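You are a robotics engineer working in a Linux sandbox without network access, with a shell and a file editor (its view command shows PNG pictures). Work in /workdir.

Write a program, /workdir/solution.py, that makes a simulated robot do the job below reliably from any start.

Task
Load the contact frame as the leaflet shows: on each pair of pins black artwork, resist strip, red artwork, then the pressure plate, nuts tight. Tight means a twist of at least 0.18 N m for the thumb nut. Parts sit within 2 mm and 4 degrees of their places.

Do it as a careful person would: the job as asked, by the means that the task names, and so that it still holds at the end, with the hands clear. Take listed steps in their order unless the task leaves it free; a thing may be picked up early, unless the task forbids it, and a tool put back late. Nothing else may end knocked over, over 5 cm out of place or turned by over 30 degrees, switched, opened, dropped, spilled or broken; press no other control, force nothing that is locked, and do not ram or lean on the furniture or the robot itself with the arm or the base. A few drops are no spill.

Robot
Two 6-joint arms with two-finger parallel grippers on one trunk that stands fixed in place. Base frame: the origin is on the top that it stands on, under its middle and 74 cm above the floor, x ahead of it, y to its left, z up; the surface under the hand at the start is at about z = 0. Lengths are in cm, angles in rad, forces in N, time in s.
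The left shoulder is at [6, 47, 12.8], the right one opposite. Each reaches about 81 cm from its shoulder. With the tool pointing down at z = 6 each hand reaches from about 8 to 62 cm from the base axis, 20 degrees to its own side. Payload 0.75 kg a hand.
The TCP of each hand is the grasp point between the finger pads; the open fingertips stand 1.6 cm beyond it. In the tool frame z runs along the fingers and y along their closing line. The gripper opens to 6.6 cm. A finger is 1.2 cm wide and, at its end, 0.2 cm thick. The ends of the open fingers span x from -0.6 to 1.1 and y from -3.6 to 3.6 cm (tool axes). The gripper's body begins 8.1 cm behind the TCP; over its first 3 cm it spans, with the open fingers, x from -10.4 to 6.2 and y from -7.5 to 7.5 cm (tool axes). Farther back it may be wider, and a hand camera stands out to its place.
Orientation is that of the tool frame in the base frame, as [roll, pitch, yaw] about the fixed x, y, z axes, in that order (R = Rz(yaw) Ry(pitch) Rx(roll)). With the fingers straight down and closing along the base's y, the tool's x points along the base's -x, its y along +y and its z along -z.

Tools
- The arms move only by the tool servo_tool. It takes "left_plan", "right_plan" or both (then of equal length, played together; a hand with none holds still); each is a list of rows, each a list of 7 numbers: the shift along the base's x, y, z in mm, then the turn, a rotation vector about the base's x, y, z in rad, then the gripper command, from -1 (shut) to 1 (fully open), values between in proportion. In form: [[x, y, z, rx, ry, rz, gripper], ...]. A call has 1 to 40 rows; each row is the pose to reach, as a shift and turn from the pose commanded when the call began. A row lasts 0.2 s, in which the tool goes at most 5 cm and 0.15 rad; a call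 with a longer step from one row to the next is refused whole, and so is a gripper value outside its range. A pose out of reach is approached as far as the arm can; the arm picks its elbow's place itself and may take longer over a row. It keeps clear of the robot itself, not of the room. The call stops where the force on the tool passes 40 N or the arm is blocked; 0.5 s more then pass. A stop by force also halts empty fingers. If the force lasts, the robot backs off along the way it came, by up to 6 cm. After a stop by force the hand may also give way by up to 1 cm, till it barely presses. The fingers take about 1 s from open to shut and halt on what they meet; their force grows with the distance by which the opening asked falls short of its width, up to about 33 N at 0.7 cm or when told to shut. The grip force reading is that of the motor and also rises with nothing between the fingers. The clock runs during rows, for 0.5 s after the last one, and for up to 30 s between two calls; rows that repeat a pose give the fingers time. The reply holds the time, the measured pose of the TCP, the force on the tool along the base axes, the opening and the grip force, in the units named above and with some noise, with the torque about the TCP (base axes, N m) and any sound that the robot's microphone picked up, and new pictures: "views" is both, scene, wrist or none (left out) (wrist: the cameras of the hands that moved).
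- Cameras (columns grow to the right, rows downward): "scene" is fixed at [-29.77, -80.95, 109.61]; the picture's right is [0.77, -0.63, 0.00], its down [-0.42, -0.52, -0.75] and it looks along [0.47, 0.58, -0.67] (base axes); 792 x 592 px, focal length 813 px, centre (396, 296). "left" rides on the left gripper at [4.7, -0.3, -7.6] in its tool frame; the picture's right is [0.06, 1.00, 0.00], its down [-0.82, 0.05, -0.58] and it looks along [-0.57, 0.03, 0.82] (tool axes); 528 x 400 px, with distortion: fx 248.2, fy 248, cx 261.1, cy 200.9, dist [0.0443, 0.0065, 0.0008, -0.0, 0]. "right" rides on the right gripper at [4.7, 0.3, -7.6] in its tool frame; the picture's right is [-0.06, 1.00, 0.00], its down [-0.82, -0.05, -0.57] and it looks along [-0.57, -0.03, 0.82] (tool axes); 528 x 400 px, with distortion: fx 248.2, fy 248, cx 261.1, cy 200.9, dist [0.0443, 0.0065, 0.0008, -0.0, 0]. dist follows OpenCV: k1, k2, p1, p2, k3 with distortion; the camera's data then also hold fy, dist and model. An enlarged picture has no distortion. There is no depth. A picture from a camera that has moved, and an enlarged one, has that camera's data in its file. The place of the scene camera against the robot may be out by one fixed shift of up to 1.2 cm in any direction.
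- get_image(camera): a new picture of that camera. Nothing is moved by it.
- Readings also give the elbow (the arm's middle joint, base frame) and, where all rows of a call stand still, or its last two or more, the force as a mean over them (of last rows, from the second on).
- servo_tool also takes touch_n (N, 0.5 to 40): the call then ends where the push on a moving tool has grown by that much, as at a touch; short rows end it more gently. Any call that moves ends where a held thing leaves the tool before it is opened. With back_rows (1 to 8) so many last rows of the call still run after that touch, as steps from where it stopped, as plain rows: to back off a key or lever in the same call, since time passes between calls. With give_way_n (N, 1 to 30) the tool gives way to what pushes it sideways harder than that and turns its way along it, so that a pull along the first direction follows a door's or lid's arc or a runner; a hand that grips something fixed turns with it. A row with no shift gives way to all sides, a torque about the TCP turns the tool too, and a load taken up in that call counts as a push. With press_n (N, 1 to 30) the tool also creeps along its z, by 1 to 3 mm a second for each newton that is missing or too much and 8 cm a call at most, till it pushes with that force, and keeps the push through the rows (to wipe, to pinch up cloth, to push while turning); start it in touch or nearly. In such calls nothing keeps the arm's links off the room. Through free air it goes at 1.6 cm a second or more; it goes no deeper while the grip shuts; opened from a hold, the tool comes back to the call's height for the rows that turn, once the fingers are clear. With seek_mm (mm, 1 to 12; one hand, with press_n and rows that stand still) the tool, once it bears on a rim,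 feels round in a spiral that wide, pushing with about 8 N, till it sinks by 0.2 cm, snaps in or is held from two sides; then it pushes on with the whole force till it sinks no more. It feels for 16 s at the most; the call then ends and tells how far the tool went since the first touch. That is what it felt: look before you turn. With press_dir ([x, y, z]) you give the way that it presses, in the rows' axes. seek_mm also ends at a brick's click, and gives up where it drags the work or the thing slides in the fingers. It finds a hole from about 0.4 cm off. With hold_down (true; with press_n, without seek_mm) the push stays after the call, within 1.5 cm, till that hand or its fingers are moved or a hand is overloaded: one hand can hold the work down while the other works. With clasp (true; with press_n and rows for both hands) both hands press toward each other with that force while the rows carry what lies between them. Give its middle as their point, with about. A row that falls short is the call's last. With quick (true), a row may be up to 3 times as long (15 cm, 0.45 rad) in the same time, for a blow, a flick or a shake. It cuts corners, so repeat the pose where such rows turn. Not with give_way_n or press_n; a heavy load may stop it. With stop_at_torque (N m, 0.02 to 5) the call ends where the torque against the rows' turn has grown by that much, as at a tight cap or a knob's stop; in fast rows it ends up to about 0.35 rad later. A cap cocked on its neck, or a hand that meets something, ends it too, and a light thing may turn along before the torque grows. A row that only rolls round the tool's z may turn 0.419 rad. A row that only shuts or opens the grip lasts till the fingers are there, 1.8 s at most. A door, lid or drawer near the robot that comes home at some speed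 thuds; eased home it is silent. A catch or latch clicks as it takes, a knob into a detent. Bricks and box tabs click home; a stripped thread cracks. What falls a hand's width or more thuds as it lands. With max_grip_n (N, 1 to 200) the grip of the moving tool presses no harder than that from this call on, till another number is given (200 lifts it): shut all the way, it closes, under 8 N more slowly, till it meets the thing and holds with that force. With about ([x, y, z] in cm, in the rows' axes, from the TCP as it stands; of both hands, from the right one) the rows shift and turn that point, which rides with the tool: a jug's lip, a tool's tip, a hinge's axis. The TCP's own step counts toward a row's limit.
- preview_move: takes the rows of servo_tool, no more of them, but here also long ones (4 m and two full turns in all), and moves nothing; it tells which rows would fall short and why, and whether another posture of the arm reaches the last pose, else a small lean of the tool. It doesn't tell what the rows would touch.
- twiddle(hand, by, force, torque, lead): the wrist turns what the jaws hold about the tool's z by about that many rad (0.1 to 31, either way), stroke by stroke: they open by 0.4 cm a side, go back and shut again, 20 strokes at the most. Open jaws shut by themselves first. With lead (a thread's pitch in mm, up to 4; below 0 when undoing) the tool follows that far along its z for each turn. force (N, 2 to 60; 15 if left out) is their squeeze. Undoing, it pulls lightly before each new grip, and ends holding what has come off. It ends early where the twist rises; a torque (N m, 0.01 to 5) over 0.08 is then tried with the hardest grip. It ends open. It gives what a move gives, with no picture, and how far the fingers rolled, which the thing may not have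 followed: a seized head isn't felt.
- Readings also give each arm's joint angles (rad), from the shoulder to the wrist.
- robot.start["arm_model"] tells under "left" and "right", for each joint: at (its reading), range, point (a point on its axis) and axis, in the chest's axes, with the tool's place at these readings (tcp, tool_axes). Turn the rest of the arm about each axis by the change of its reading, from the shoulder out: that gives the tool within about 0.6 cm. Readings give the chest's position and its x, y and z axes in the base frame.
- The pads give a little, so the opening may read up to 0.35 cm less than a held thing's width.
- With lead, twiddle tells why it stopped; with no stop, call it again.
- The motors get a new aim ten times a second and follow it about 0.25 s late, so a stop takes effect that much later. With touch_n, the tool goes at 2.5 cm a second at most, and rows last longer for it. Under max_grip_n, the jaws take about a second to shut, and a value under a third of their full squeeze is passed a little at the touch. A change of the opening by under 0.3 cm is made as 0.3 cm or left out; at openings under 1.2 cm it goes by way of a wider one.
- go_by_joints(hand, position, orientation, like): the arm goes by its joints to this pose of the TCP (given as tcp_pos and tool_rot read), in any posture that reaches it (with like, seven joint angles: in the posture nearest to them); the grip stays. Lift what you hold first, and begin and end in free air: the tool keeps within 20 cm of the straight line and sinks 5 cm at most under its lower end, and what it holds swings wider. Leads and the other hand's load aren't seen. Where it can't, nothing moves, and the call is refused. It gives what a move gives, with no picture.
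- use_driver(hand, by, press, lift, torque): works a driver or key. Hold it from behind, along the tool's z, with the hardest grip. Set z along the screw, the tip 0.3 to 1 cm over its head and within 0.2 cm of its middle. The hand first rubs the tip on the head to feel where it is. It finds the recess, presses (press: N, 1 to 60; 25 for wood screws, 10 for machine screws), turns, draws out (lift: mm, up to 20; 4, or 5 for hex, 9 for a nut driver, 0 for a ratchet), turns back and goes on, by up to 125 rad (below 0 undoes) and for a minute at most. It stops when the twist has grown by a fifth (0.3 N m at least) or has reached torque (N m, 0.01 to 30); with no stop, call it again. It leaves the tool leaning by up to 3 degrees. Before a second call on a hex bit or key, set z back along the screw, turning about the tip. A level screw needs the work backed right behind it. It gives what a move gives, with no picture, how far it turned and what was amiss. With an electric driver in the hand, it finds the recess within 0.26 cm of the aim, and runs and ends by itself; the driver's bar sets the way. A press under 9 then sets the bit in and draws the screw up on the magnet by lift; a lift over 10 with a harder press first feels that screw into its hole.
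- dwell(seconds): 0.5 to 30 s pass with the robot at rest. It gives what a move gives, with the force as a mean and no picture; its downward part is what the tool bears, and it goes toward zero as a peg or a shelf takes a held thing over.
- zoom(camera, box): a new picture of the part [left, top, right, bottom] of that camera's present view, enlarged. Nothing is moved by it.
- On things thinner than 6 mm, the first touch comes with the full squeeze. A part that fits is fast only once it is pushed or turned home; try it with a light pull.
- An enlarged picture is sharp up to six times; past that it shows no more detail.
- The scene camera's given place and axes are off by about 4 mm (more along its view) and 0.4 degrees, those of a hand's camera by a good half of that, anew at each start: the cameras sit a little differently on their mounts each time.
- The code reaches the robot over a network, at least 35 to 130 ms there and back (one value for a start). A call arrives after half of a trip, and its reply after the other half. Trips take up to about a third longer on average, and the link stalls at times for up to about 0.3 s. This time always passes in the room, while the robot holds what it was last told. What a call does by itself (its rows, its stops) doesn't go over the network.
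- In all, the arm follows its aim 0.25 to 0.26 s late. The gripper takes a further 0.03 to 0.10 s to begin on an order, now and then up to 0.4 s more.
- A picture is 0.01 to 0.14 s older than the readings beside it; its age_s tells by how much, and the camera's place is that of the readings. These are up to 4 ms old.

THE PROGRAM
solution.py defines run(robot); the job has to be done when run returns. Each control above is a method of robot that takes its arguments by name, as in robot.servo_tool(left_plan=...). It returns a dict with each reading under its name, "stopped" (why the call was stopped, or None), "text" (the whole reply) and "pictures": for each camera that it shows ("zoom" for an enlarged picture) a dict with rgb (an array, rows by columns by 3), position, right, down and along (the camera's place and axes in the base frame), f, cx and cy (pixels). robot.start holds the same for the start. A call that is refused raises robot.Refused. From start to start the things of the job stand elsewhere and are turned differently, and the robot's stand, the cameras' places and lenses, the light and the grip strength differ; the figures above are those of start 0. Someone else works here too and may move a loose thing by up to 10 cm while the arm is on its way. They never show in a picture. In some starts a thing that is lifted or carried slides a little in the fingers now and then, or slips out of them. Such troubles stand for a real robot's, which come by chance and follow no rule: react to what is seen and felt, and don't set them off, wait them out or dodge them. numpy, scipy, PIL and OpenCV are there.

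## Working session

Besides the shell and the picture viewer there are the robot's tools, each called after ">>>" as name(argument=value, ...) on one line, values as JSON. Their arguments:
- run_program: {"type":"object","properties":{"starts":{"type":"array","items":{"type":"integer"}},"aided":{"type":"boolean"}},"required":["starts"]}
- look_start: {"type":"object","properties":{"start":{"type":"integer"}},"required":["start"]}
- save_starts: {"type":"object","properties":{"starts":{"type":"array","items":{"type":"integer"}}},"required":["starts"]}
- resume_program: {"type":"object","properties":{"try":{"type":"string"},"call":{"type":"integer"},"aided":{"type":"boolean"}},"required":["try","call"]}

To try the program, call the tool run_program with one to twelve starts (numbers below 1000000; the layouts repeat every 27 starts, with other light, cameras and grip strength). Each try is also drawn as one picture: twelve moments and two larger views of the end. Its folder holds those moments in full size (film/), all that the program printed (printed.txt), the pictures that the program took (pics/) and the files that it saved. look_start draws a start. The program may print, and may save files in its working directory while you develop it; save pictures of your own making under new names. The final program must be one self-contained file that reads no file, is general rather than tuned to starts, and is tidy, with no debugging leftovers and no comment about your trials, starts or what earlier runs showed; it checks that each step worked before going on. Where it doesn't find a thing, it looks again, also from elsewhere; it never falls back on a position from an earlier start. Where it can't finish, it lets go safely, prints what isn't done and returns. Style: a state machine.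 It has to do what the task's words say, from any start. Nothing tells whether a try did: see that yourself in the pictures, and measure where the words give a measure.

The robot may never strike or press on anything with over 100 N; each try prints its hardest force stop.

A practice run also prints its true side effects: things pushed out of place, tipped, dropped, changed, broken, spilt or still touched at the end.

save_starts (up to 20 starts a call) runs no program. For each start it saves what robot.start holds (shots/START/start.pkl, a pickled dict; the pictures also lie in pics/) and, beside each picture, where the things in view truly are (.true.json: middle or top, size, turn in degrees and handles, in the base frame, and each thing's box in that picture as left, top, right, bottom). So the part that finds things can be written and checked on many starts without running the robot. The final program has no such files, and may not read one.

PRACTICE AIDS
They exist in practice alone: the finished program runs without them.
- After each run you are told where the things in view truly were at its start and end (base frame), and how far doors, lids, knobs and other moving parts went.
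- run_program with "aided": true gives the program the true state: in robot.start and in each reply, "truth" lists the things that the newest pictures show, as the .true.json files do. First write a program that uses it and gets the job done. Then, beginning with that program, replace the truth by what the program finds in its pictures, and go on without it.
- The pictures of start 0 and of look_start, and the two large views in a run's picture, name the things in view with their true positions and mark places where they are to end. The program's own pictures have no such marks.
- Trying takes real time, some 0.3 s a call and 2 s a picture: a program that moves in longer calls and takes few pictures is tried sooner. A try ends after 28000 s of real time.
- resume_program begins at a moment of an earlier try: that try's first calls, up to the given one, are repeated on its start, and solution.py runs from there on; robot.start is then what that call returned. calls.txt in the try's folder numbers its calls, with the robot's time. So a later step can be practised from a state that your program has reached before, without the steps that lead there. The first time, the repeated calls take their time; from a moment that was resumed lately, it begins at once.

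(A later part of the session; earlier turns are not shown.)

>>> run_program(starts=[211,238,265,319,346,373,400,192,195,198,200,208], aided=true)

```text
start 211: the program ran to its end; ended at 1406 s after 1071 calls; force stops 0; side effects: none; picture: runs/102_start211/film.png
truly, at the start (base frame, cm): bottom artwork middle [32.8, 41.6, 1.6], turned 13.0 degrees; resist strip middle [48.4, 45.1, 1.5], turned 13.0 degrees; top artwork middle [40.6, 43.4, 1.6], turned 13.0 degrees; bottom artwork middle [47.9, -6.1, 1.6], turned 16.0 degrees; resist strip middle [40.3, -8.3, 1.5], turned 16.0 degrees; top artwork middle [55.6, -3.9, 1.6], turned 16.0 degrees; pressure plate middle [47.3, 22.0, 1.7], turned -85.0 degrees; thumb nut middle [21.7, -11.6, 0.8], turned 108.0 degrees; thumb nut middle [16.5, 23.8, 0.8], turned 128.0 degrees; leaflet middle [59.9, -51.0, 13.3], turned -90.0 degrees; spacer sleeve middle [42.5, -33.0, 1.6], turned 90.0 degrees; spacer sleeve middle [36.5, -33.0, 1.6], turned 90.0 degrees; spacer sleeve middle [30.5, -33.0, 1.6], turned 90.0 degrees; bellows cup middle [42.5, -27.5, 2.0], turned -90.0 degrees; bellows cup middle [36.5, -27.5, 2.0], turned -90.0 degrees; spacer sleeve middle [24.5, -33.0, 1.6], turned 90.0 degrees
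truly, at the end (base frame, cm): register pin middle [25.4, 14.0, 2.9], turned 43.0 degrees; register pin middle [36.6, 14.0, 2.9], turned 56.0 degrees; register pin middle [25.4, 24.0, 2.9], turned 75.0 degrees; register pin middle [36.6, 24.0, 2.9], turned 86.0 degrees; bottom artwork middle [31.0, 23.9, 2.5], turned -90.0 degrees; resist strip middle [31.0, 24.0, 2.8], turned 90.0 degrees; top artwork middle [31.0, 24.0, 3.0], turned 90.0 degrees; bottom artwork middle [31.0, 14.0, 2.6], turned -90.0 degrees; resist strip middle [31.1, 14.0, 2.8], turned -90.0 degrees; top artwork middle [31.0, 14.0, 3.0], turned -90.0 degrees; pressure plate middle [31.0, 19.0, 4.9], turned 90.0 degrees; thumb nut middle [31.0, 29.0, 4.8], turned -96.0 degrees; thumb nut middle [31.0, 9.0, 4.8], turned 138.0 degrees; artwork rest middle [40.6, 43.4, 0.7], turned -77.0 degrees; spacer sleeve middle [36.5, -33.0, 1.6], turned 90.0 degrees; spacer sleeve middle [30.5, -33.0, 1.6], turned 90.0 degrees
PLACE: injected black artwork
LAY_DOWN: the right hand stopped: stopped in row 5 (right hand): the held thing left the tool; the commanded pose is now the measured one
PLACE: injected red artwork
PLACE: injected pressure plate
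The contact frame is loaded and its nuts are tight.
cpu 77 [np.float64(0.43), np.float64(0.33)]

start 238: the program ran to its end; ended at 1357 s after 1059 calls; force stops 0; side effects: none; picture: runs/102_start238/film.png
truly, at the start (base frame, cm): register pin middle [17.9, 41.0, 2.1], turned 70.0 degrees; register pin middle [16.6, 37.2, 2.1], turned 70.0 degrees; register pin middle [15.2, 33.5, 2.1], turned 70.0 degrees; register pin middle [13.8, 29.7, 2.1], turned 70.0 degrees; bottom artwork middle [32.8, 41.6, 1.6], turned 13.0 degrees; resist strip middle [48.4, 45.1, 1.5], turned 13.0 degrees; top artwork middle [40.6, 43.4, 1.6], turned 13.0 degrees; bottom artwork middle [47.9, -6.1, 1.6], turned 16.0 degrees; resist strip middle [40.3, -8.3, 1.5], turned 16.0 degrees; top artwork middle [55.6, -3.9, 1.6], turned 16.0 degrees; pressure plate middle [47.3, 22.0, 1.7], turned -85.0 degrees; thumb nut middle [21.7, -11.6, 0.8], turned 108.0 degrees; thumb nut middle [16.5, 23.8, 0.8], turned 128.0 degrees; leaflet middle [59.9, -51.0, 13.3], turned -90.0 degrees; spacer sleeve middle [42.5, -33.0, 1.6], turned 90.0 degrees; spacer sleeve middle [36.5, -33.0, 1.6], turned 90.0 degrees
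truly, at the end (base frame, cm): register pin middle [25.4, 14.0, 2.9], turned 41.0 degrees; register pin middle [36.6, 14.0, 2.9], turned 79.0 degrees; register pin middle [25.4, 24.0, 2.9], turned 79.0 degrees; register pin middle [36.6, 24.0, 2.9], turned 91.0 degrees; bottom artwork middle [31.0, 24.1, 2.5], turned -90.0 degrees; resist strip middle [31.0, 24.1, 2.8], turned 90.0 degrees; top artwork middle [31.0, 24.1, 3.0], turned 90.0 degrees; bottom artwork middle [31.0, 14.0, 2.6], turned -90.0 degrees; resist strip middle [31.0, 14.0, 2.8], turned -90.0 degrees; top artwork middle [31.0, 14.1, 3.0], turned -90.0 degrees; pressure plate middle [30.9, 19.0, 4.9], turned 90.0 degrees; thumb nut middle [31.0, 29.0, 4.8], turned -122.0 degrees; thumb nut middle [31.0, 9.0, 4.8], turned -176.0 degrees; artwork rest middle [40.6, 43.4, 0.7], turned -77.0 degrees; spacer sleeve middle [30.5, -33.0, 1.6], turned 90.0 degrees; spacer sleeve middle [36.5, -33.0, 1.6], turned 90.0 degrees
PLACE: injected black artwork
PICK: the left hand is held off [53.7  2.8  1.9]
PLACE: injected pressure plate
PLACE: injected thumb nut
The contact frame is loaded and its nuts are tight.
cpu 75 [np.float64(0.31), np.float64(0.32)]

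start 265: the program ran to its end; ended at 1362 s after 1112 calls; force stops 0; side effects: none; picture: runs/102_start265/film.png
truly, at the start (base frame, cm): register pin middle [17.9, 41.0, 2.1], turned 70.0 degrees; register pin middle [16.6, 37.2, 2.1], turned 70.0 degrees; register pin middle [15.2, 33.5, 2.1], turned 70.0 degrees; register pin middle [13.8, 29.7, 2.1], turned 70.0 degrees; bottom artwork middle [32.8, 41.6, 1.6], turned 13.0 degrees; resist strip middle [48.4, 45.1, 1.5], turned 13.0 degrees; top artwork middle [40.6, 43.4, 1.6], turned 13.0 degrees; bottom artwork middle [47.9, -6.1, 1.6], turned 16.0 degrees; resist strip middle [40.3, -8.3, 1.5], turned 16.0 degrees; top artwork middle [55.6, -3.9, 1.6], turned 16.0 degrees; pressure plate middle [47.3, 22.0, 1.7], turned -85.0 degrees; thumb nut middle [21.7, -11.6, 0.8], turned 108.0 degrees; thumb nut middle [16.5, 23.8, 0.8], turned 128.0 degrees; leaflet middle [59.9, -51.0, 13.3], turned -90.0 degrees; spacer sleeve middle [42.5, -33.0, 1.6], turned 90.0 degrees; spacer sleeve middle [36.5, -33.0, 1.6], turned 90.0 degrees
truly, at the end (base frame, cm): register pin middle [25.4, 14.0, 2.9], turned 34.0 degrees; register pin middle [36.6, 14.0, 2.9], turned 56.0 degrees; register pin middle [25.4, 24.0, 2.9], turned 77.0 degrees; register pin middle [36.6, 24.0, 2.9], turned 88.0 degrees; bottom artwork middle [31.0, 24.0, 2.5], turned -90.0 degrees; resist strip middle [31.0, 24.0, 2.8], turned 90.0 degrees; top artwork middle [31.0, 23.9, 3.0], turned 90.0 degrees; resist strip middle [31.0, 14.0, 2.8], turned -90.0 degrees; top artwork middle [31.1, 14.0, 3.0], turned 91.0 degrees; pressure plate middle [31.0, 18.9, 4.9], turned 90.0 degrees; thumb nut middle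 [31.0, 29.0, 4.8], turned -119.0 degrees; thumb nut middle [31.0, 9.0, 4.8], turned 166.0 degrees; artwork rest middle [40.6, 43.4, 0.7], turned -77.0 degrees; spacer sleeve middle [36.5, -33.0, 1.6], turned 90.0 degrees; spacer sleeve middle [30.5, -33.0, 1.6], turned 90.0 degrees; spacer sleeve middle [42.5, -33.0, 1.6], turned 90.0 degrees
PLACE: injected red artwork
PLACE: injected pressure plate
PLACE: injected thumb nut
PLACE: injected thumb nut
The contact frame is loaded and its nuts are tight.
cpu 76 [np.float64(0.34), np.float64(0.31)]

start 319: the program ran to its end; ended at 1293 s after 1084 calls; force stops 0; side effects: none; picture: runs/102_start319/film.png
truly, at the start (base frame, cm): register pin middle [17.9, 41.0, 2.1], turned 70.0 degrees; register pin middle [16.6, 37.2, 2.1], turned 70.0 degrees; register pin middle [15.2, 33.5, 2.1], turned 70.0 degrees; register pin middle [13.8, 29.7, 2.1], turned 70.0 degrees; bottom artwork middle [32.8, 41.6, 1.6], turned 13.0 degrees; resist strip middle [48.4, 45.1, 1.5], turned 13.0 degrees; top artwork middle [40.6, 43.4, 1.6], turned 13.0 degrees; bottom artwork middle [47.9, -6.1, 1.6], turned 16.0 degrees; resist strip middle [40.3, -8.3, 1.5], turned 16.0 degrees; top artwork middle [55.6, -3.9, 1.6], turned 16.0 degrees; pressure plate middle [47.3, 22.0, 1.7], turned -85.0 degrees; thumb nut middle [21.7, -11.6, 0.8], turned 108.0 degrees; thumb nut middle [16.5, 23.8, 0.8], turned 128.0 degrees; leaflet middle [59.9, -51.0, 13.3], turned -90.0 degrees; spacer sleeve middle [42.5, -33.0, 1.6], turned 90.0 degrees; spacer sleeve middle [36.5, -33.0, 1.6], turned 90.0 degrees
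truly, at the end (base frame, cm): register pin middle [25.4, 14.0, 2.9], turned 41.0 degrees; register pin middle [36.6, 14.0, 2.9], turned 79.0 degrees; register pin middle [25.4, 24.0, 2.9], turned 79.0 degrees; register pin middle [36.6, 24.0, 2.9], turned 93.0 degrees; bottom artwork middle [31.0, 24.0, 2.5], turned -90.0 degrees; resist strip middle [31.0, 24.0, 2.8], turned 90.0 degrees; top artwork middle [31.0, 24.0, 3.0], turned 90.0 degrees; bottom artwork middle [31.0, 14.0, 2.6], turned -90.0 degrees; resist strip middle [31.0, 14.0, 2.8], turned -90.0 degrees; top artwork middle [31.0, 14.0, 3.0], turned -90.0 degrees; pressure plate middle [30.9, 19.1, 4.9], turned -90.0 degrees; thumb nut middle [31.0, 29.0, 4.8], turned -108.0 degrees; thumb nut middle [31.0, 9.0, 4.8], turned -172.0 degrees; artwork rest middle [40.6, 43.4, 0.7], turned -77.0 degrees; spacer sleeve middle [30.5, -33.0, 1.6], turned 90.0 degrees; spacer sleeve middle [36.5, -33.0, 1.6], turned 90.0 degrees
PLACE: injected resist strip
PLACE: injected resist strip
PLACE: injected red artwork
PLACE: injected pressure plate
PLACE: injected thumb nut
The contact frame is loaded and its nuts are tight.
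cpu 63 [np.float64(0.29), np.float64(0.26)]

start 346: the program ran to its end; ended at 2815 s after 1832 calls; force stops 0; side effects: none; picture: runs/102_start346/film.png
truly, at the start (base frame, cm): register pin middle [17.9, 41.0, 2.1], turned 70.0 degrees; register pin middle [16.5, 37.2, 2.1], turned 70.0 degrees; register pin middle [15.2, 33.5, 2.1], turned 70.0 degrees; register pin middle [13.8, 29.7, 2.1], turned 70.0 degrees; bottom artwork middle [32.8, 41.6, 1.6], turned 13.0 degrees; resist strip middle [48.4, 45.1, 1.5], turned 13.0 degrees; top artwork middle [40.6, 43.4, 1.6], turned 13.0 degrees; bottom artwork middle [47.9, -6.1, 1.6], turned 16.0 degrees; resist strip middle [40.3, -8.3, 1.5], turned 16.0 degrees; top artwork middle [55.6, -3.9, 1.6], turned 16.0 degrees; pressure plate middle [47.3, 22.0, 1.7], turned -85.0 degrees; thumb nut middle [21.7, -11.6, 0.8], turned 108.0 degrees; thumb nut middle [16.5, 23.8, 0.8], turned 128.0 degrees; artwork rest middle [40.6, 43.4, 0.7], turned -77.0 degrees; contact frame base middle [31.0, 19.0, 2.7], turned -90.0 degrees; artwork rest middle [47.9, -6.1, 0.7], turned -74.0 degrees
truly, at the end (base frame, cm): register pin middle [25.4, 14.0, 2.9], turned 43.0 degrees; register pin middle [36.6, 14.0, 2.9], turned 79.0 degrees; register pin middle [25.4, 24.0, 2.9], turned 79.0 degrees; register pin middle [36.6, 24.0, 2.9], turned 101.0 degrees; bottom artwork middle [31.0, 23.9, 2.5], turned -90.0 degrees; resist strip middle [31.0, 23.9, 2.8], turned 90.0 degrees; top artwork middle [31.1, 23.9, 3.0], turned 90.0 degrees; bottom artwork middle [31.0, 14.0, 2.6], turned 90.0 degrees; resist strip middle [31.0, 13.9, 2.8], turned -90.0 degrees; top artwork middle [31.0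, 14.0, 3.0], turned -90.0 degrees; pressure plate middle [31.0, 19.1, 4.9], turned 91.0 degrees; thumb nut middle [31.0, 29.0, 4.8], turned -84.0 degrees; thumb nut middle [31.0, 9.0, 4.8], turned 145.0 degrees; artwork rest middle [40.6, 43.4, 0.7], turned -77.0 degrees; spacer sleeve middle [30.5, -33.0, 1.6], turned 90.0 degrees; spacer sleeve middle [36.5, -33.0, 1.6], turned 90.0 degrees
PLACE: the left hand stopped: stopped in row 3 (left hand): the held thing left the tool; the commanded pose is now the measured one
PICK: the black artwork has left the fingers
PICK: the left hand is held off [45.3 -0.9  2.3]
PICK: the right hand is held off [46.  -2.7  2.4]
PICK: the right hand is held off [46.  -2.6  2.4]
PICK: the right hand is held off [48.9 -9.4  2.3]
PLACE: injected black artwork
PLACE: injected resist strip
PLACE: injected pressure plate
PLACE: injected thumb nut
The contact frame is loaded and its nuts are tight.
cpu 454 [np.float64(0.33), np.float64(0.3)]

start 373: the program ran to its end; ended at 1292 s after 1075 calls; force stops 0; side effects: none; picture: runs/102_start373/film.png
truly, at the start (base frame, cm): register pin middle [17.9, 41.0, 2.1], turned 70.0 degrees; register pin middle [16.6, 37.2, 2.1], turned 70.0 degrees; register pin middle [15.2, 33.5, 2.1], turned 70.0 degrees; register pin middle [13.8, 29.7, 2.1], turned 70.0 degrees; bottom artwork middle [32.8, 41.6, 1.6], turned 13.0 degrees; resist strip middle [48.4, 45.1, 1.5], turned 13.0 degrees; top artwork middle [40.6, 43.4, 1.6], turned 13.0 degrees; bottom artwork middle [47.9, -6.1, 1.6], turned 16.0 degrees; resist strip middle [40.3, -8.3, 1.5], turned 16.0 degrees; top artwork middle [55.6, -3.9, 1.6], turned 16.0 degrees; pressure plate middle [47.3, 22.0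, 1.7], turned -85.0 degrees; thumb nut middle [21.7, -11.6, 0.8], turned 108.0 degrees; thumb nut middle [16.5, 23.8, 0.8], turned 128.0 degrees; leaflet middle [59.9, -51.0, 13.3], turned -90.0 degrees; spacer sleeve middle [42.5, -33.0, 1.6], turned 90.0 degrees; spacer sleeve middle [36.5, -33.0, 1.6], turned 90.0 degrees
truly, at the end (base frame, cm): register pin middle [25.4, 14.0, 2.9], turned 47.0 degrees; register pin middle [36.6, 14.0, 2.9], turned 57.0 degrees; register pin middle [25.4, 24.0, 2.9], turned 77.0 degrees; register pin middle [36.6, 24.0, 2.9], turned 89.0 degrees; bottom artwork middle [31.0, 23.9, 2.5], turned -90.0 degrees; resist strip middle [31.0, 23.9, 2.8], turned 90.0 degrees; top artwork middle [31.1, 23.9, 3.0], turned 90.0 degrees; resist strip middle [30.9, 14.0, 2.8], turned 90.0 degrees; top artwork middle [31.0, 14.0, 3.0], turned -90.0 degrees; pressure plate middle [31.0, 19.0, 4.9], turned 90.0 degrees; thumb nut middle [31.0, 29.0, 4.8], turned -69.0 degrees; thumb nut middle [31.0, 9.0, 4.8], turned -159.0 degrees; artwork rest middle [40.6, 43.4, 0.7], turned -77.0 degrees; spacer sleeve middle [30.5, -33.0, 1.6], turned 90.0 degrees; spacer sleeve middle [36.5, -33.0, 1.6], turned 90.0 degrees; bellows cup middle [30.5, -27.5, 2.0], turned -90.0 degrees
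PLACE: injected resist strip
PLACE: injected resist strip
PLACE: injected pressure plate
PLACE: injected thumb nut
PLACE: injected thumb nut
The contact frame is loaded and its nuts are tight.
cpu 69 [np.float64(0.28), np.float64(0.3)]

start 400: the program ran to its end; ended at 1492 s after 1163 calls; force stops 0; side effects: none; picture: runs/102_start400/film.png
truly, at the start (base frame, cm): register pin middle [17.9, 41.0, 2.1], turned 70.0 degrees; register pin middle [16.6, 37.2, 2.1], turned 70.0 degrees; register pin middle [15.2, 33.5, 2.1], turned 70.0 degrees; register pin middle [13.8, 29.7, 2.1], turned 70.0 degrees; bottom artwork middle [32.8, 41.6, 1.6], turned 13.0 degrees; resist strip middle [48.4, 45.1, 1.5], turned 13.0 degrees; top artwork middle [40.6, 43.4, 1.6], turned 13.0 degrees; bottom artwork middle [47.9, -6.1, 1.6], turned 16.0 degrees; resist strip middle [40.3, -8.3, 1.5], turned 16.0 degrees; top artwork middle [55.6, -3.9, 1.6], turned 16.0 degrees; pressure plate middle [47.3, 22.0, 1.7], turned -85.0 degrees; thumb nut middle [21.7, -11.6, 0.8], turned 108.0 degrees; thumb nut middle [16.5, 23.8, 0.8], turned 128.0 degrees; contact frame base middle [31.0, 19.0, 2.7], turned -90.0 degrees; artwork rest middle [47.9, -6.1, 0.7], turned -74.0 degrees; thick washer middle [30.5, -22.0, 1.8], turned 90.0 degrees
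truly, at the end (base frame, cm): register pin middle [25.4, 14.0, 2.9], turned 34.0 degrees; register pin middle [36.6, 14.0, 2.9], turned 79.0 degrees; register pin middle [25.4, 24.0, 2.9], turned 77.0 degrees; register pin middle [36.6, 24.0, 2.9], turned 95.0 degrees; bottom artwork middle [31.0, 24.0, 2.5], turned 90.0 degrees; resist strip middle [31.0, 24.0, 2.8], turned 90.0 degrees; top artwork middle [31.0, 24.0, 3.0], turned 90.0 degrees; bottom artwork middle [31.0, 13.9, 2.6], turned -90.0 degrees; resist strip middle [31.0, 13.9, 2.8], turned -90.0 degrees; top artwork middle [31.0, 13.9, 3.0], turned -90.0 degrees; pressure plate middle [30.9, 19.0, 4.9], turned 90.0 degrees; thumb nut middle [31.0, 29.0, 4.8], turned -131.0 degrees; thumb nut middle [31.0, 9.0, 4.8], turned -138.0 degrees; artwork rest middle [40.6, 43.4, 0.7], turned -77.0 degrees; spacer sleeve middle [30.5, -33.0, 1.6], turned 90.0 degrees; spacer sleeve middle [36.5, -33.0, 1.6], turned 90.0 degrees
PLACE: the left hand stopped: stopped in row 3 (left hand): the held thing left the tool; the commanded pose is now the measured one
PLACE: the left hand stopped: stopped in row 3 (left hand): the held thing left the tool; the commanded pose is now the measured one
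PLACE: injected resist strip
PICK: the left hand is held off [54.8  2.1  1.9]
PLACE: injected red artwork
PLACE: injected thumb nut
PLACE: injected thumb nut
The contact frame is loaded and its nuts are tight.
cpu 100 [np.float64(0.36), np.float64(0.28)]

start 192: the program ran to its end; ended at 1376 s after 1065 calls; force stops 0; side effects: none; picture: runs/102_start192/film.png
truly, at the start (base frame, cm): register pin middle [18.6, 36.6, 2.1], turned 90.0 degrees; register pin middle [18.6, 32.6, 2.1], turned 90.0 degrees; register pin middle [18.5, 28.6, 2.1], turned 90.0 degrees; register pin middle [18.5, 24.6, 2.1], turned 90.0 degrees; bottom artwork middle [32.5, 43.4, 1.6], turned 2.0 degrees; resist strip middle [48.5, 44.1, 1.5], turned 2.0 degrees; top artwork middle [40.5, 43.8, 1.6], turned 2.0 degrees; bottom artwork middle [40.1, -6.0, 1.6], turned 5.0 degrees; resist strip middle [32.1, -6.7, 1.5], turned 5.0 degrees; top artwork middle [48.1, -5.3, 1.6], turned 5.0 degrees; pressure plate middle [46.4, 16.5, 1.7], turned -85.0 degrees; thumb nut middle [24.7, -15.3, 0.8], turned 8.0 degrees; thumb nut middle [14.9, 16.2, 0.8], turned -157.0 degrees; leaflet middle [59.9, -51.0, 13.3], turned -90.0 degrees; spacer sleeve middle [42.5, -33.0, 1.6], turned 90.0 degrees; spacer sleeve middle [36.5, -33.0, 1.6], turned 90.0 degrees
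truly, at the end (base frame, cm): register pin middle [25.4, 14.0, 2.9], turned 78.0 degrees; register pin middle [36.6, 14.0, 2.9], turned 133.0 degrees; register pin middle [25.4, 24.0, 2.9], turned 135.0 degrees; register pin middle [36.6, 24.0, 2.9], turned 132.0 degrees; bottom artwork middle [31.0, 24.0, 2.5], turned 90.0 degrees; resist strip middle [31.0, 23.9, 2.8], turned 90.0 degrees; top artwork middle [31.0, 23.9, 3.0], turned 90.0 degrees; bottom artwork middle [31.0, 13.9, 2.6], turned 90.0 degrees; resist strip middle [31.0, 14.0, 2.8], turned -90.0 degrees; top artwork middle [31.1, 14.0, 3.0], turned 90.0 degrees; pressure plate middle [30.9, 19.0, 4.9], turned 90.0 degrees; thumb nut middle [31.0, 29.0, 4.8], turned -42.0 degrees; thumb nut middle [31.0, 9.0, 4.8], turned -84.0 degrees; artwork rest middle [40.5, 43.8, 0.7], turned -88.0 degrees; spacer sleeve middle [30.5, -33.0, 1.6], turned 90.0 degrees; spacer sleeve middle [36.5, -33.0, 1.6], turned 90.0 degrees
PLACE: injected red artwork
PLACE: injected pressure plate
PLACE: injected thumb nut
PLACE: injected thumb nut
The contact frame is loaded and its nuts are tight.
cpu 64 [np.float64(0.29), np.float64(0.29)]

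start 195: the program ran to its end; ended at 585 s after 492 calls; force stops 0; side effects: none; picture: runs/102_start195/film.png
truly, at the start (base frame, cm): register pin middle [17.0, 37.3, 2.1], turned 99.0 degrees; register pin middle [17.6, 33.4, 2.1], turned 99.0 degrees; register pin middle [18.2, 29.4, 2.1], turned 99.0 degrees; register pin middle [18.8, 25.4, 2.1], turned 99.0 degrees; bottom artwork middle [33.4, 41.2, 1.6], turned 8.0 degrees; resist strip middle [49.2, 43.3, 1.5], turned 8.0 degrees; top artwork middle [41.3, 42.3, 1.6], turned 8.0 degrees; bottom artwork middle [42.9, -4.7, 1.6], turned -9.0 degrees; resist strip middle [35.0, -3.4, 1.5], turned -9.0 degrees; top artwork middle [50.8, -6.0, 1.6], turned -9.0 degrees; pressure plate middle [47.3, 19.4, 1.7], turned -83.0 degrees; thumb nut middle [19.7, -2.2, 0.8], turned 83.0 degrees; thumb nut middle [36.5, -15.8, 0.8], turned 133.0 degrees; artwork rest middle [42.9, -4.7, 0.7], turned -99.0 degrees; artwork rest middle [41.3, 42.3, 0.7], turned -82.0 degrees; contact frame base middle [31.0, 19.0, 2.7], turned -90.0 degrees
truly, at the end (base frame, cm): register pin middle [25.4, 14.0, 2.9], turned 123.0 degrees; register pin middle [36.6, 14.0, 2.9], turned 138.0 degrees; register pin middle [25.4, 24.0, 2.9], turned 139.0 degrees; register pin middle [36.6, 24.0, 2.9], turned 146.0 degrees; bottom artwork middle [31.0, 24.1, 2.6], turned -90.0 degrees; resist strip middle [31.1, 24.1, 2.8], turned 90.0 degrees; top artwork middle [41.3, 42.3, 1.6], turned 8.0 degrees; bottom artwork middle [31.0, 14.0, 2.6], turned -90.0 degrees; resist strip middle [30.9, 14.0, 2.8], turned 90.0 degrees; top artwork middle [51.3, -6.1, 1.6], turned -9.0 degrees; pressure plate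 middle [47.3, 19.4, 1.7], turned -83.0 degrees; thumb nut middle [19.7, -2.2, 0.8], turned 83.0 degrees; thumb nut middle [36.5, -15.8, 0.8], turned 133.0 degrees; artwork rest middle [41.3, 42.3, 0.7], turned -82.0 degrees; star nut middle [42.5, -22.0, 1.5], turned -90.0 degrees; artwork rest middle [43.4, -4.9, 0.7], turned -99.0 degrees
START: the right hand stopped: stopped in row 16 (right hand): the arm was blocked; the commanded pose is now the measured one
PLACE: injected resist strip
PICK: the red artwork is not seen at [50.  -7.1  1.4]
FIND_PART: the right hand stopped: out of reach
FIND_PART: the right hand stopped: out of reach
FIND_PART: the right hand stopped: out of reach
FIND_PART: the right hand stopped: out of reach
FIND_PART: the right hand stopped: out of reach
FIND_PART: the right hand stopped: out of reach
FIND_PART: the right hand stopped: out of reach
FIND_PART: the right hand stopped: out of reach
FIND_PART: the right hand stopped: out of reach
FIND_PART: the right hand stopped: out of reach
LEAVE: the right hand stopped: out of reach
Not done: a red artwork is not in its place; a pressure plate is not in its place; a thumb nut is not in its place.
cpu 101 [0.0, 0.0]

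start 198: the program ran to its end; ended at 1333 s after 1009 calls; force stops 0; side effects: none; picture: runs/102_start198/film.png
truly, at the start (base frame, cm): register pin middle [25.0, 50.9, 2.1], turned 77.0 degrees; register pin middle [24.1, 47.0, 2.1], turned 77.0 degrees; register pin middle [23.2, 43.1, 2.1], turned 77.0 degrees; register pin middle [22.3, 39.2, 2.1], turned 77.0 degrees; bottom artwork middle [34.3, 44.6, 1.6], turned 5.0 degrees; resist strip middle [50.3, 45.9, 1.5], turned 5.0 degrees; top artwork middle [42.3, 45.2, 1.6], turned 5.0 degrees; bottom artwork middle [45.5, -7.5, 1.6], turned -10.0 degrees; resist strip middle [37.7, -6.1, 1.5], turned -10.0 degrees; top artwork middle [53.4, -8.9, 1.6], turned -10.0 degrees; pressure plate middle [47.8, 19.6, 1.7], turned -90.0 degrees; thumb nut middle [13.8, 15.2, 0.8], turned 44.0 degrees; thumb nut middle [24.5, -0.1, 0.8], turned -151.0 degrees; leaflet middle [59.9, -51.0, 13.3], turned -90.0 degrees; spacer sleeve middle [42.5, -33.0, 1.6], turned 90.0 degrees; spacer sleeve middle [36.5, -33.0, 1.6], turned 90.0 degrees
truly, at the end (base frame, cm): register pin middle [36.6, 24.0, 2.9], turned 29.0 degrees; register pin middle [25.4, 24.0, 2.9], turned 33.0 degrees; register pin middle [25.4, 14.0, 2.9], turned 34.0 degrees; register pin middle [36.6, 14.0, 2.9], turned 56.0 degrees; bottom artwork middle [30.9, 24.0, 2.5], turned -90.0 degrees; resist strip middle [31.0, 24.0, 2.8], turned -90.0 degrees; top artwork middle [31.0, 24.0, 3.0], turned -90.0 degrees; bottom artwork middle [31.1, 14.0, 2.6], turned -90.0 degrees; resist strip middle [31.1, 13.9, 2.8], turned -90.0 degrees; top artwork middle [31.1, 14.0, 3.0], turned -90.0 degrees; pressure plate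 middle [31.0, 19.0, 4.9], turned 90.0 degrees; thumb nut middle [31.0, 29.0, 4.8], turned 35.0 degrees; thumb nut middle [31.0, 9.0, 4.8], turned -111.0 degrees; register pin holder middle [23.6, 44.9, 0.7], turned -102.0 degrees; artwork rest middle [42.3, 45.2, 0.7], turned -85.0 degrees; spacer sleeve middle [30.5, -33.0, 1.6], turned 90.0 degrees
PLACE: injected black artwork
PLACE: injected pressure plate
PLACE: injected thumb nut
The contact frame is loaded and its nuts are tight.
cpu 60 [np.float64(0.38), np.float64(0.45)]

start 200: the program ran to its end; ended at 1240 s after 1048 calls; force stops 0; side effects: none; picture: runs/102_start200/film.png
truly, at the start (base frame, cm): register pin middle [23.2, 46.8, 2.1], turned 70.0 degrees; register pin middle [21.8, 43.1, 2.1], turned 70.0 degrees; register pin middle [20.5, 39.3, 2.1], turned 70.0 degrees; register pin middle [19.1, 35.5, 2.1], turned 70.0 degrees; bottom artwork middle [31.9, 42.0, 1.6], turned -5.0 degrees; resist strip middle [47.9, 40.6, 1.5], turned -5.0 degrees; top artwork middle [39.9, 41.3, 1.6], turned -5.0 degrees; bottom artwork middle [35.1, -3.2, 1.6], turned -9.0 degrees; resist strip middle [27.2, -1.9, 1.5], turned -9.0 degrees; top artwork middle [42.9, -4.5, 1.6], turned -9.0 degrees; pressure plate middle [46.7, 18.3, 1.7], turned -93.0 degrees; thumb nut middle [25.9, -13.4, 0.8], turned 24.0 degrees; thumb nut middle [15.8, 9.2, 0.8], turned 46.0 degrees; leaflet middle [59.9, -51.0, 13.3], turned -90.0 degrees; spacer sleeve middle [42.5, -33.0, 1.6], turned 90.0 degrees; spacer sleeve middle [36.5, -33.0, 1.6], turned 90.0 degrees
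truly, at the end (base frame, cm): register pin middle [25.4, 23.9, 2.9], turned 34.0 degrees; register pin middle [25.4, 14.0, 2.9], turned 34.0 degrees; register pin middle [36.6, 14.0, 2.9], turned 56.0 degrees; register pin middle [36.6, 24.0, 2.9], turned 79.0 degrees; bottom artwork middle [31.0, 23.9, 2.5], turned -90.0 degrees; resist strip middle [31.0, 23.9, 2.8], turned 90.0 degrees; top artwork middle [30.9, 23.9, 3.0], turned -90.0 degrees; resist strip middle [31.0, 14.0, 2.8], turned -90.0 degrees; top artwork middle [31.0, 14.0, 3.0], turned -90.0 degrees; pressure plate middle [31.0, 18.9, 4.9], turned 90.0 degrees; thumb nut middle [31.0, 29.0, 4.8], turned -63.0 degrees; thumb nut middle [31.0, 9.0, 4.8], turned -53.0 degrees; artwork rest middle [39.9, 41.3, 0.7], turned -95.0 degrees; spacer sleeve middle [30.5, -33.0, 1.6], turned 90.0 degrees; register pin holder middle [21.2, 41.3, 0.7], turned -110.0 degrees; spacer sleeve middle [36.5, -33.0, 1.6], turned 90.0 degrees
PICK: the left hand stopped: stopped in row 1 (left hand): the held thing left the tool; the commanded pose is now the measured one
PLACE: the left hand stopped: stopped in row 3 (left hand): the held thing left the tool; the commanded pose is now the measured one
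PLACE: injected thumb nut
PLACE: injected thumb nut
The contact frame is loaded and its nuts are tight.
cpu 72 [np.float64(0.39), np.float64(0.27)]

start 208: the program ran to its end; ended at 1453 s after 1115 calls; force stops 0; side effects: none; picture: runs/102_start208/film.png
truly, at the start (base frame, cm): register pin middle [23.3, 50.8, 2.1], turned 77.0 degrees; register pin middle [22.4, 46.9, 2.1], turned 77.0 degrees; register pin middle [21.6, 43.0, 2.1], turned 77.0 degrees; register pin middle [20.7, 39.1, 2.1], turned 77.0 degrees; bottom artwork middle [33.6, 43.7, 1.6], turned -7.0 degrees; resist strip middle [49.4, 41.7, 1.5], turned -7.0 degrees; top artwork middle [41.5, 42.7, 1.6], turned -7.0 degrees; bottom artwork middle [41.7, -2.7, 1.6], turned 5.0 degrees; resist strip middle [33.7, -3.4, 1.5], turned 5.0 degrees; top artwork middle [49.6, -2.0, 1.6], turned 5.0 degrees; pressure plate middle [46.6, 18.9, 1.7], turned -98.0 degrees; thumb nut middle [12.4, 13.1, 0.8], turned -115.0 degrees; thumb nut middle [46.1, -14.2, 0.8], turned -153.0 degrees; leaflet middle [59.9, -51.0, 13.3], turned -90.0 degrees; spacer sleeve middle [42.5, -33.0, 1.6], turned 90.0 degrees; spacer sleeve middle [36.5, -33.0, 1.6], turned 90.0 degrees
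truly, at the end (base frame, cm): register pin middle [36.6, 24.0, 2.9], turned 34.0 degrees; register pin middle [25.4, 24.0, 2.9], turned 34.0 degrees; register pin middle [25.4, 14.0, 2.9], turned 34.0 degrees; register pin middle [36.6, 14.0, 2.9], turned 56.0 degrees; bottom artwork middle [31.0, 24.1, 2.5], turned -90.0 degrees; resist strip middle [31.0, 24.1, 2.8], turned 90.0 degrees; top artwork middle [31.0, 24.0, 3.0], turned -90.0 degrees; resist strip middle [31.0, 14.1, 2.8], turned 90.0 degrees; top artwork middle [31.0, 14.0, 3.0], turned -90.0 degrees; pressure plate middle [31.0, 19.0, 4.9], turned 90.0 degrees; thumb nut middle [31.0, 9.0, 4.8], turned -165.0 degrees; thumb nut middle [31.0, 29.0, 4.8], turned 41.0 degrees; register pin holder middle [22.0, 44.9, 0.7], turned -101.0 degrees; artwork rest middle [41.5, 42.7, 0.7], turned -97.0 degrees; spacer sleeve middle [30.5, -33.0, 1.6], turned 90.0 degrees; spacer sleeve middle [24.5, -33.0, 1.6], turned 90.0 degrees
PLACE: injected resist strip
PLACE: injected red artwork
PLACE: injected thumb nut
PLACE: injected thumb nut
The contact frame is loaded and its nuts are tight.
cpu 102 [np.float64(0.38), np.float64(0.33)]
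```

```bash
cd /workdir && head -8 runs/102_start195/log.txt | cut -c1-260; echo ...; awk '/PICK.*red artwork/{f=1} f{print; n++} n>50{exit}' runs/102_start195/log.txt | cut -c1-330; grep -h CALIBRATED runs/102_*/log.txt | cut -c1-200
```

```text
[0] START t=0 left  
[1] REPLY stopped in row 16 (right hand): the arm was blocked; the commanded pose is now the measured one ['stops so far: 1']
[1] RECOVER t=5 left  
[1] TROUBLE the right hand stopped: stopped in row 16 (right hand): the arm was blocked; the commanded pose is now the measured one
[2] FIND_FRAME t=6 left  
[3] CALIBRATE t=6 left  
[4]    first_allowed left n125 k0 cost0.4 tips[29.2 19.4 21.8] head-60 lean10
[7]    fit d001 Frame s0.95 v0.94 d32 [-0.  0.  0.] [0.01 0.01 0.  ]
...
[469] PICK t=554 left ('red artwork', (0, -5.0, 2.9)) red artwork(50.0,-7.1,1.40|81)
[471]    first_allowed right n31 None
[471] CALIBRATED right 0 gauge [-0.81 -0.98] -0.2 base [0. 0. 0.] [0. 0. 0.] joints [0. 0. 0. 0. 0. 0.] mount [0. 0. 0.]
[471] RECOVER t=559 right ('red artwork', (0, -5.0, 2.9)) red artwork(50.0,-7.1,1.40|81)
[471] TROUBLE the red artwork is not seen at [50.  -7.1  1.4]
[472] FIND_PART t=563 right ('red artwork', (0, -5.0, 2.9)) 
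[473] REPLY None ['right hand out of reach, approached as far as the arm can: row 1 (row 1: joint 3, 5 at its end (1 is at the shoulder); short by 2.5 cm and 0.0 rad)', 'stops so far: 1']
[473] RECOVER t=563 right ('red artwork', (0, -5.0, 2.9)) 
[473] TROUBLE the right hand stopped: out of reach
[474] FIND_PART t=565 right ('red artwork', (0, -5.0, 2.9)) 
[475] REPLY None ['right hand out of reach, approached as far as the arm can: row 1 (row 1: joint 3, 5 at its end (1 is at the shoulder); short by 2.4 cm and 0.017 rad)', 'stops so far: 1']
[475] RECOVER t=566 right ('red artwork', (0, -5.0, 2.9)) 
[475] TROUBLE the right hand stopped: out of reach
[476] FIND_PART t=567 right ('red artwork', (0, -5.0, 2.9)) 
[477] REPLY None ['right hand out of reach, approached as far as the arm can: row 1 (row 1: joint 3, 5 at its end (1 is at the shoulder); short by 2.4 cm and 0.017 rad)', 'stops so far: 1']
[477] RECOVER t=568 right ('red artwork', (0, -5.0, 2.9)) 
[477] TROUBLE the right hand stopped: out of reach
[478] FIND_PART t=570 right ('red artwork', (0, -5.0, 2.9)) 
[479] REPLY None ['right hand out of reach, approached as far as the arm can: row 1 (row 1: joint 3, 5 at its end (1 is at the shoulder); short by 2.5 cm and 0.017 rad)', 'stops so far: 1']
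[479] RECOVER t=570 right ('red artwork', (0, -5.0, 2.9)) 
[479] TROUBLE the right hand stopped: out of reach
[480] FIND_PART t=572 right ('red artwork', (0, -5.0, 2.9)) 
[481] REPLY None ['right hand out of reach, approached as far as the arm can: row 1 (row 1: joint 3, 5 at its end (1 is at the shoulder); short by 2.4 cm and 0.017 rad)', 'stops so far: 1']
[481] RECOVER t=573 right ('red artwork', (0, -5.0, 2.9)) 
[481] TROUBLE the right hand stopped: out of reach
[482] FIND_PART t=574 right ('red artwork', (0, -5.0, 2.9)) 
[483] REPLY None ['right hand out of reach, approached as far as the arm can: row 1 (row 1: joint 3, 5 at its end (1 is at the shoulder); short by 2.5 cm and 0.017 rad)', 'stops so far: 1']
[483] RECOVER t=575 right ('red artwork', (0, -5.0, 2.9)) 
[483] TROUBLE the right hand stopped: out of reach
[484] FIND_PART t=577 right ('red artwork', (0, -5.0, 2.9)) 
[485] REPLY None ['right hand out of reach, approached as far as the arm can: row 1 (row 1: joint 3, 5 at its end (1 is at the shoulder); short by 2.2 cm and 0.017 rad)', 'stops so far: 1']
[485] RECOVER t=578 right ('red artwork', (0, -5.0, 2.9)) 
[485] TROUBLE the right hand stopped: out of reach
[486] FIND_PART t=579 right ('red artwork', (0, -5.0, 2.9)) 
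[487] REPLY None ['right hand out of reach, approached as far as the arm can: row 1 (row 1: joint 3, 5 at its end (1 is at the shoulder); short by 2.3 cm and 0.017 rad)', 'stops so far: 1']
[487] RECOVER t=580 right ('red artwork', (0, -5.0, 2.9)) 
[487] TROUBLE the right hand stopped: out of reach
[488] FIND_PART t=581 right ('red artwork', (0, -5.0, 2.9)) 
[489] REPLY None ['right hand out of reach, approached as far as the arm can: row 1 (row 1: joint 3, 5 at its end (1 is at the shoulder); short by 2.3 cm and 0.017 rad)', 'stops so far: 1']
[489] RECOVER t=582 right ('red artwork', (0, -5.0, 2.9)) 
[489] TROUBLE the right hand stopped: out of reach
[490] FIND_PART t=584 right ('red artwork', (0, -5.0, 2.9)) 
[491] REPLY None ['right hand out of reach, approached as far as the arm can: row 1 (row 1: joint 3, 5 at its end (1 is at the shoulder); short by 2.6 cm and 0.017 rad)', 'stops so far: 1']
[491] GIVE_UP t=584 right ('red artwork', (0, -5.0, 2.9)) 
[491] LEAVE t=584 right ('red artwork', (0, -5.0, 2.9)) 
[492] REPLY None ['right hand out of reach, approached as far as the arm can: row 1 (row 1: joint 3, 5 at its end (1 is at the shoulder); short by 2.5 cm and 0.017 rad)', 'stops so far: 1']
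[55] CALIBRATED left 10 gauge [ 0.79 -1.35] 0.0 base [ 1.37 -1.08  0.03] [-0.05 -0.03  0.24] joints [-0.37 -0.04  0.02  2.36  1.47 -0.68] mount [0.11 0.03 0.26]
[54] CALIBRATED left 10 gauge [-0.8  -0.98] -0.1 base [-1.91 -0.88  0.07] [ 0.19 -0.03  0.  ] joints [-0.01 -0.05 -0.09  0.53 -3.31  0.79] mount [-0.01  0.06 -0.14]
[471] CALIBRATED right 0 gauge [-0.81 -0.98] -0.2 base [0. 0. 0.] [0. 0. 0.] joints [0. 0. 0. 0. 0. 0.] mount [0. 0. 0.]
[52] CALIBRATED left 10 gauge [0.95 0.09] -0.2 base [1.97 0.37 0.02] [0.04 0.33 0.08] joints [-0.13 -0.41 -0.03  1.6   2.62  1.42] mount [ 0.01 -0.17  0.06]
[433] CALIBRATED right 7 gauge [0.96 0.1 ] -0.1 base [ 0.69  0.26 -0.04] [-0.6  -0.55 -0.24] joints [-0.37 -0.13  0.15  1.14  0.27  3.81] mount [-0.03 -0.35  0.17]
[53] CALIBRATED left 10 gauge [-1.23 -0.4 ] 0.2 base [-1.64 -0.55  0.05] [ 0.18 -0.13 -0.01] joints [ 0.02 -0.04  0.18 -0.73 -1.25 -0.82] mount [-0.15  0.18  0.43]
[53] CALIBRATED left 10 gauge [0.75 0.25] -0.5 base [0.93 0.42 0.06] [ 0.22  0.7  -0.21] joints [ 0.33 -0.95  0.26 -0.23 -0.31  2.52] mount [-0.02 -0.18 -0.14]
[669] CALIBRATED right 7 gauge [0.76 0.27] -0.7 base [ 0.2  -0.7   1.12] [0.57 0.02 0.41] joints [ 0.64  1.83 -0.2   0.15 -3.34  0.33] mount [-0.32 -0.11  0.15]
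[53] CALIBRATED left 10 gauge [-0.19 -0.66] -0.1 base [-0.49 -0.7   0.03] [ 0.3   0.26 -0.41] joints [ 0.64 -0.32 -0.05 -2.56 -1.04 -4.19] mount [0.1  0.12 0.29]
[457] CALIBRATED right 7 gauge [-0.18 -0.66] -0.1 base [-0.4  -0.63 -1.51] [-0.47 -0.5  -0.29] joints [-0.46 -1.81  0.15  1.04  1.9   1.23] mount [ 0.15 -0.08 -0.53]
[52] CALIBRATED left 10 gauge [-0.09  0.7 ] -0.0 base [-0.46  0.6   0.03] [ 0.34  0.28 -0.35] joints [ 0.55 -0.39 -0.02 -2.57 -1.06 -4.06] mount [ 0.24 -0.05  0.09]
[478] CALIBRATED right 7 gauge [-0.07  0.75] 0.1 base [ 0.38  0.5  -1.33] [-0.57 -0.61 -0.07] joints [-0.11 -1.21 -0.12  1.03  2.03  0.88] mount [ 0.36  0.1  -0.1 ]
[53] CALIBRATED left 10 gauge [-0.96 -0.95] 0.1 base [-1.41 -1.13  0.02] [ 0.24  0.23 -0.29] joints [ 0.45 -0.27 -0.02 -2.59 -1.1  -3.81] mount [ 0.13  0.03 -0.36]
[442] CALIBRATED right 7 gauge [-0.93 -0.95] 0.2 base [-0.87 -1.31 -1.49] [-0.46 -0.54  0.13] joints [ 0.2  -1.39 -0.11  1.09  1.93  1.14] mount [ 0.28 -0.07 -0.21]
[53] CALIBRATED left 10 gauge [1.16 0.84] -0.1 base [0.87 0.77 0.02] [ 0.33  0.25 -0.4 ] joints [ 0.63 -0.39  0.04 -2.55 -1.1  -4.37] mount [ 0.28  0.18 -0.16]
[53] CALIBRATED left 10 gauge [-0.85  0.92] -0.0 base [-1.18  0.79  0.03] [ 0.28  0.25 -0.37] joints [ 0.57 -0.31  0.03 -2.57 -1.11 -4.19] mount [-0.15 -0.05  0.01]
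[496] CALIBRATED right 7 gauge [-0.86  0.91] -0.0 base [ 0.12  0.05 -0.94] [-0.42 -0.52  0.24] joints [ 0.36 -1.07 -0.17  1.06  1.99  1.55] mount [ 0.32 -0.13 -0.06]
[55] CALIBRATED left 10 gauge [ 1.18 -0.7 ] 0.0 base [ 0.79 -0.83  0.06] [ 0.3   0.23 -0.34] joints [ 0.53 -0.31 -0.   -2.57 -1.12 -3.98] mount [-0.28 -0.09  0.12]
[52] CALIBRATED left 10 gauge [0.69 0.1 ] -0.2 base [ 0.42  0.06 -0.  ] [ 0.37  0.35 -0.44] joints [ 0.68 -0.5  -0.01 -2.59 -1.03 -4.21] mount [-0.23  0.26  0.1 ]
[554] CALIBRATED right 7 gauge [0.71 0.05] -0.3 base [ 0.71  0.12 -1.27] [-0.34 -0.65 -0.26] joints [-0.41 -0.83 -0.21  1.09  2.    0.43] mount [-0.01  0.05  0.09]
```

View /workdir/runs/102_start195/film.png

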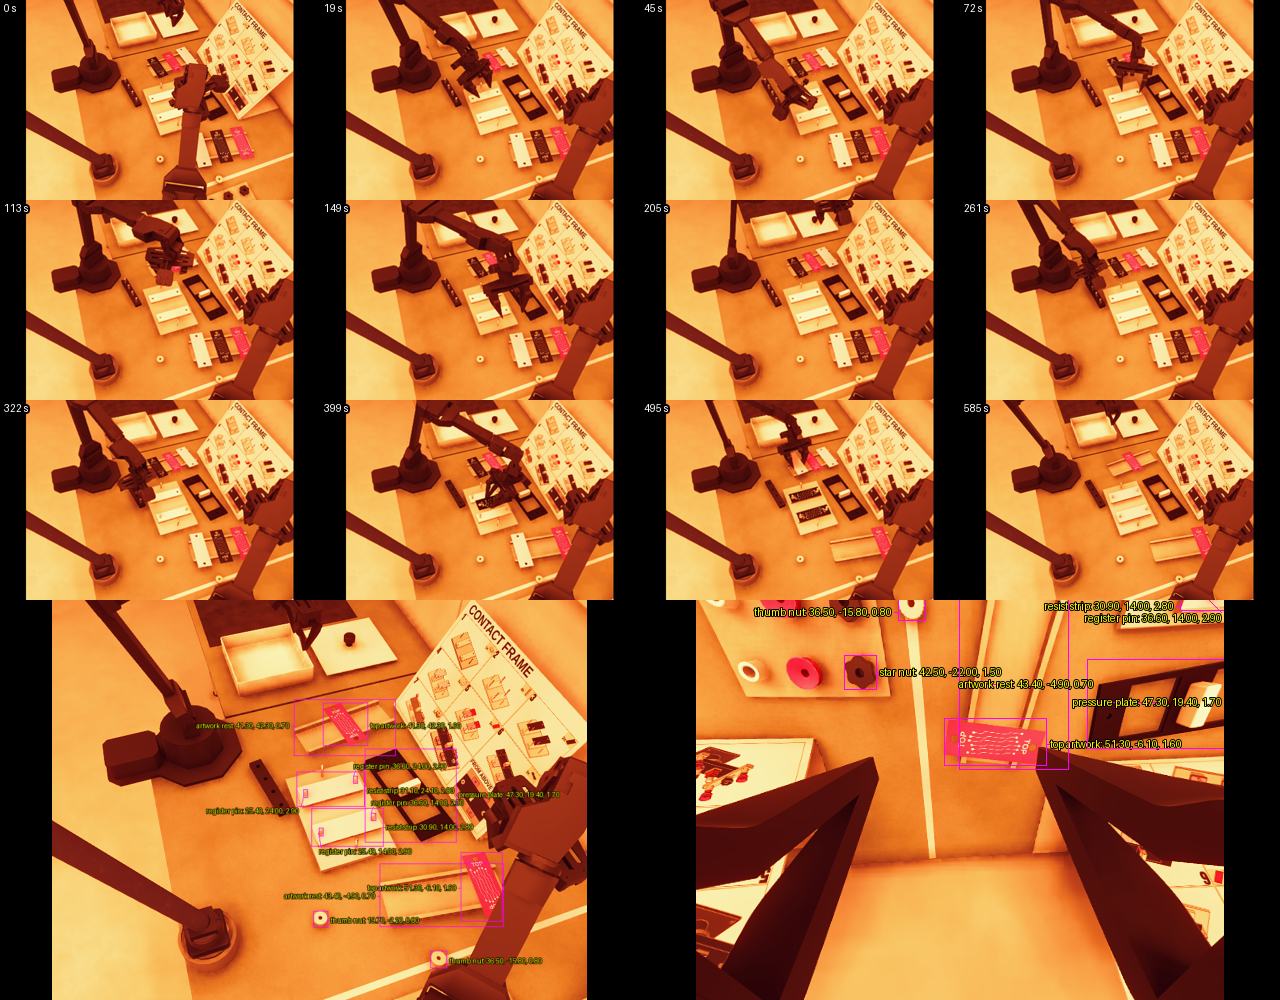

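>>> save_starts(starts=[195])

```text
shots/195: start.pkl, pics/000_scene.true.json, pics/000_right.true.json, pics/000_left.true.json
```

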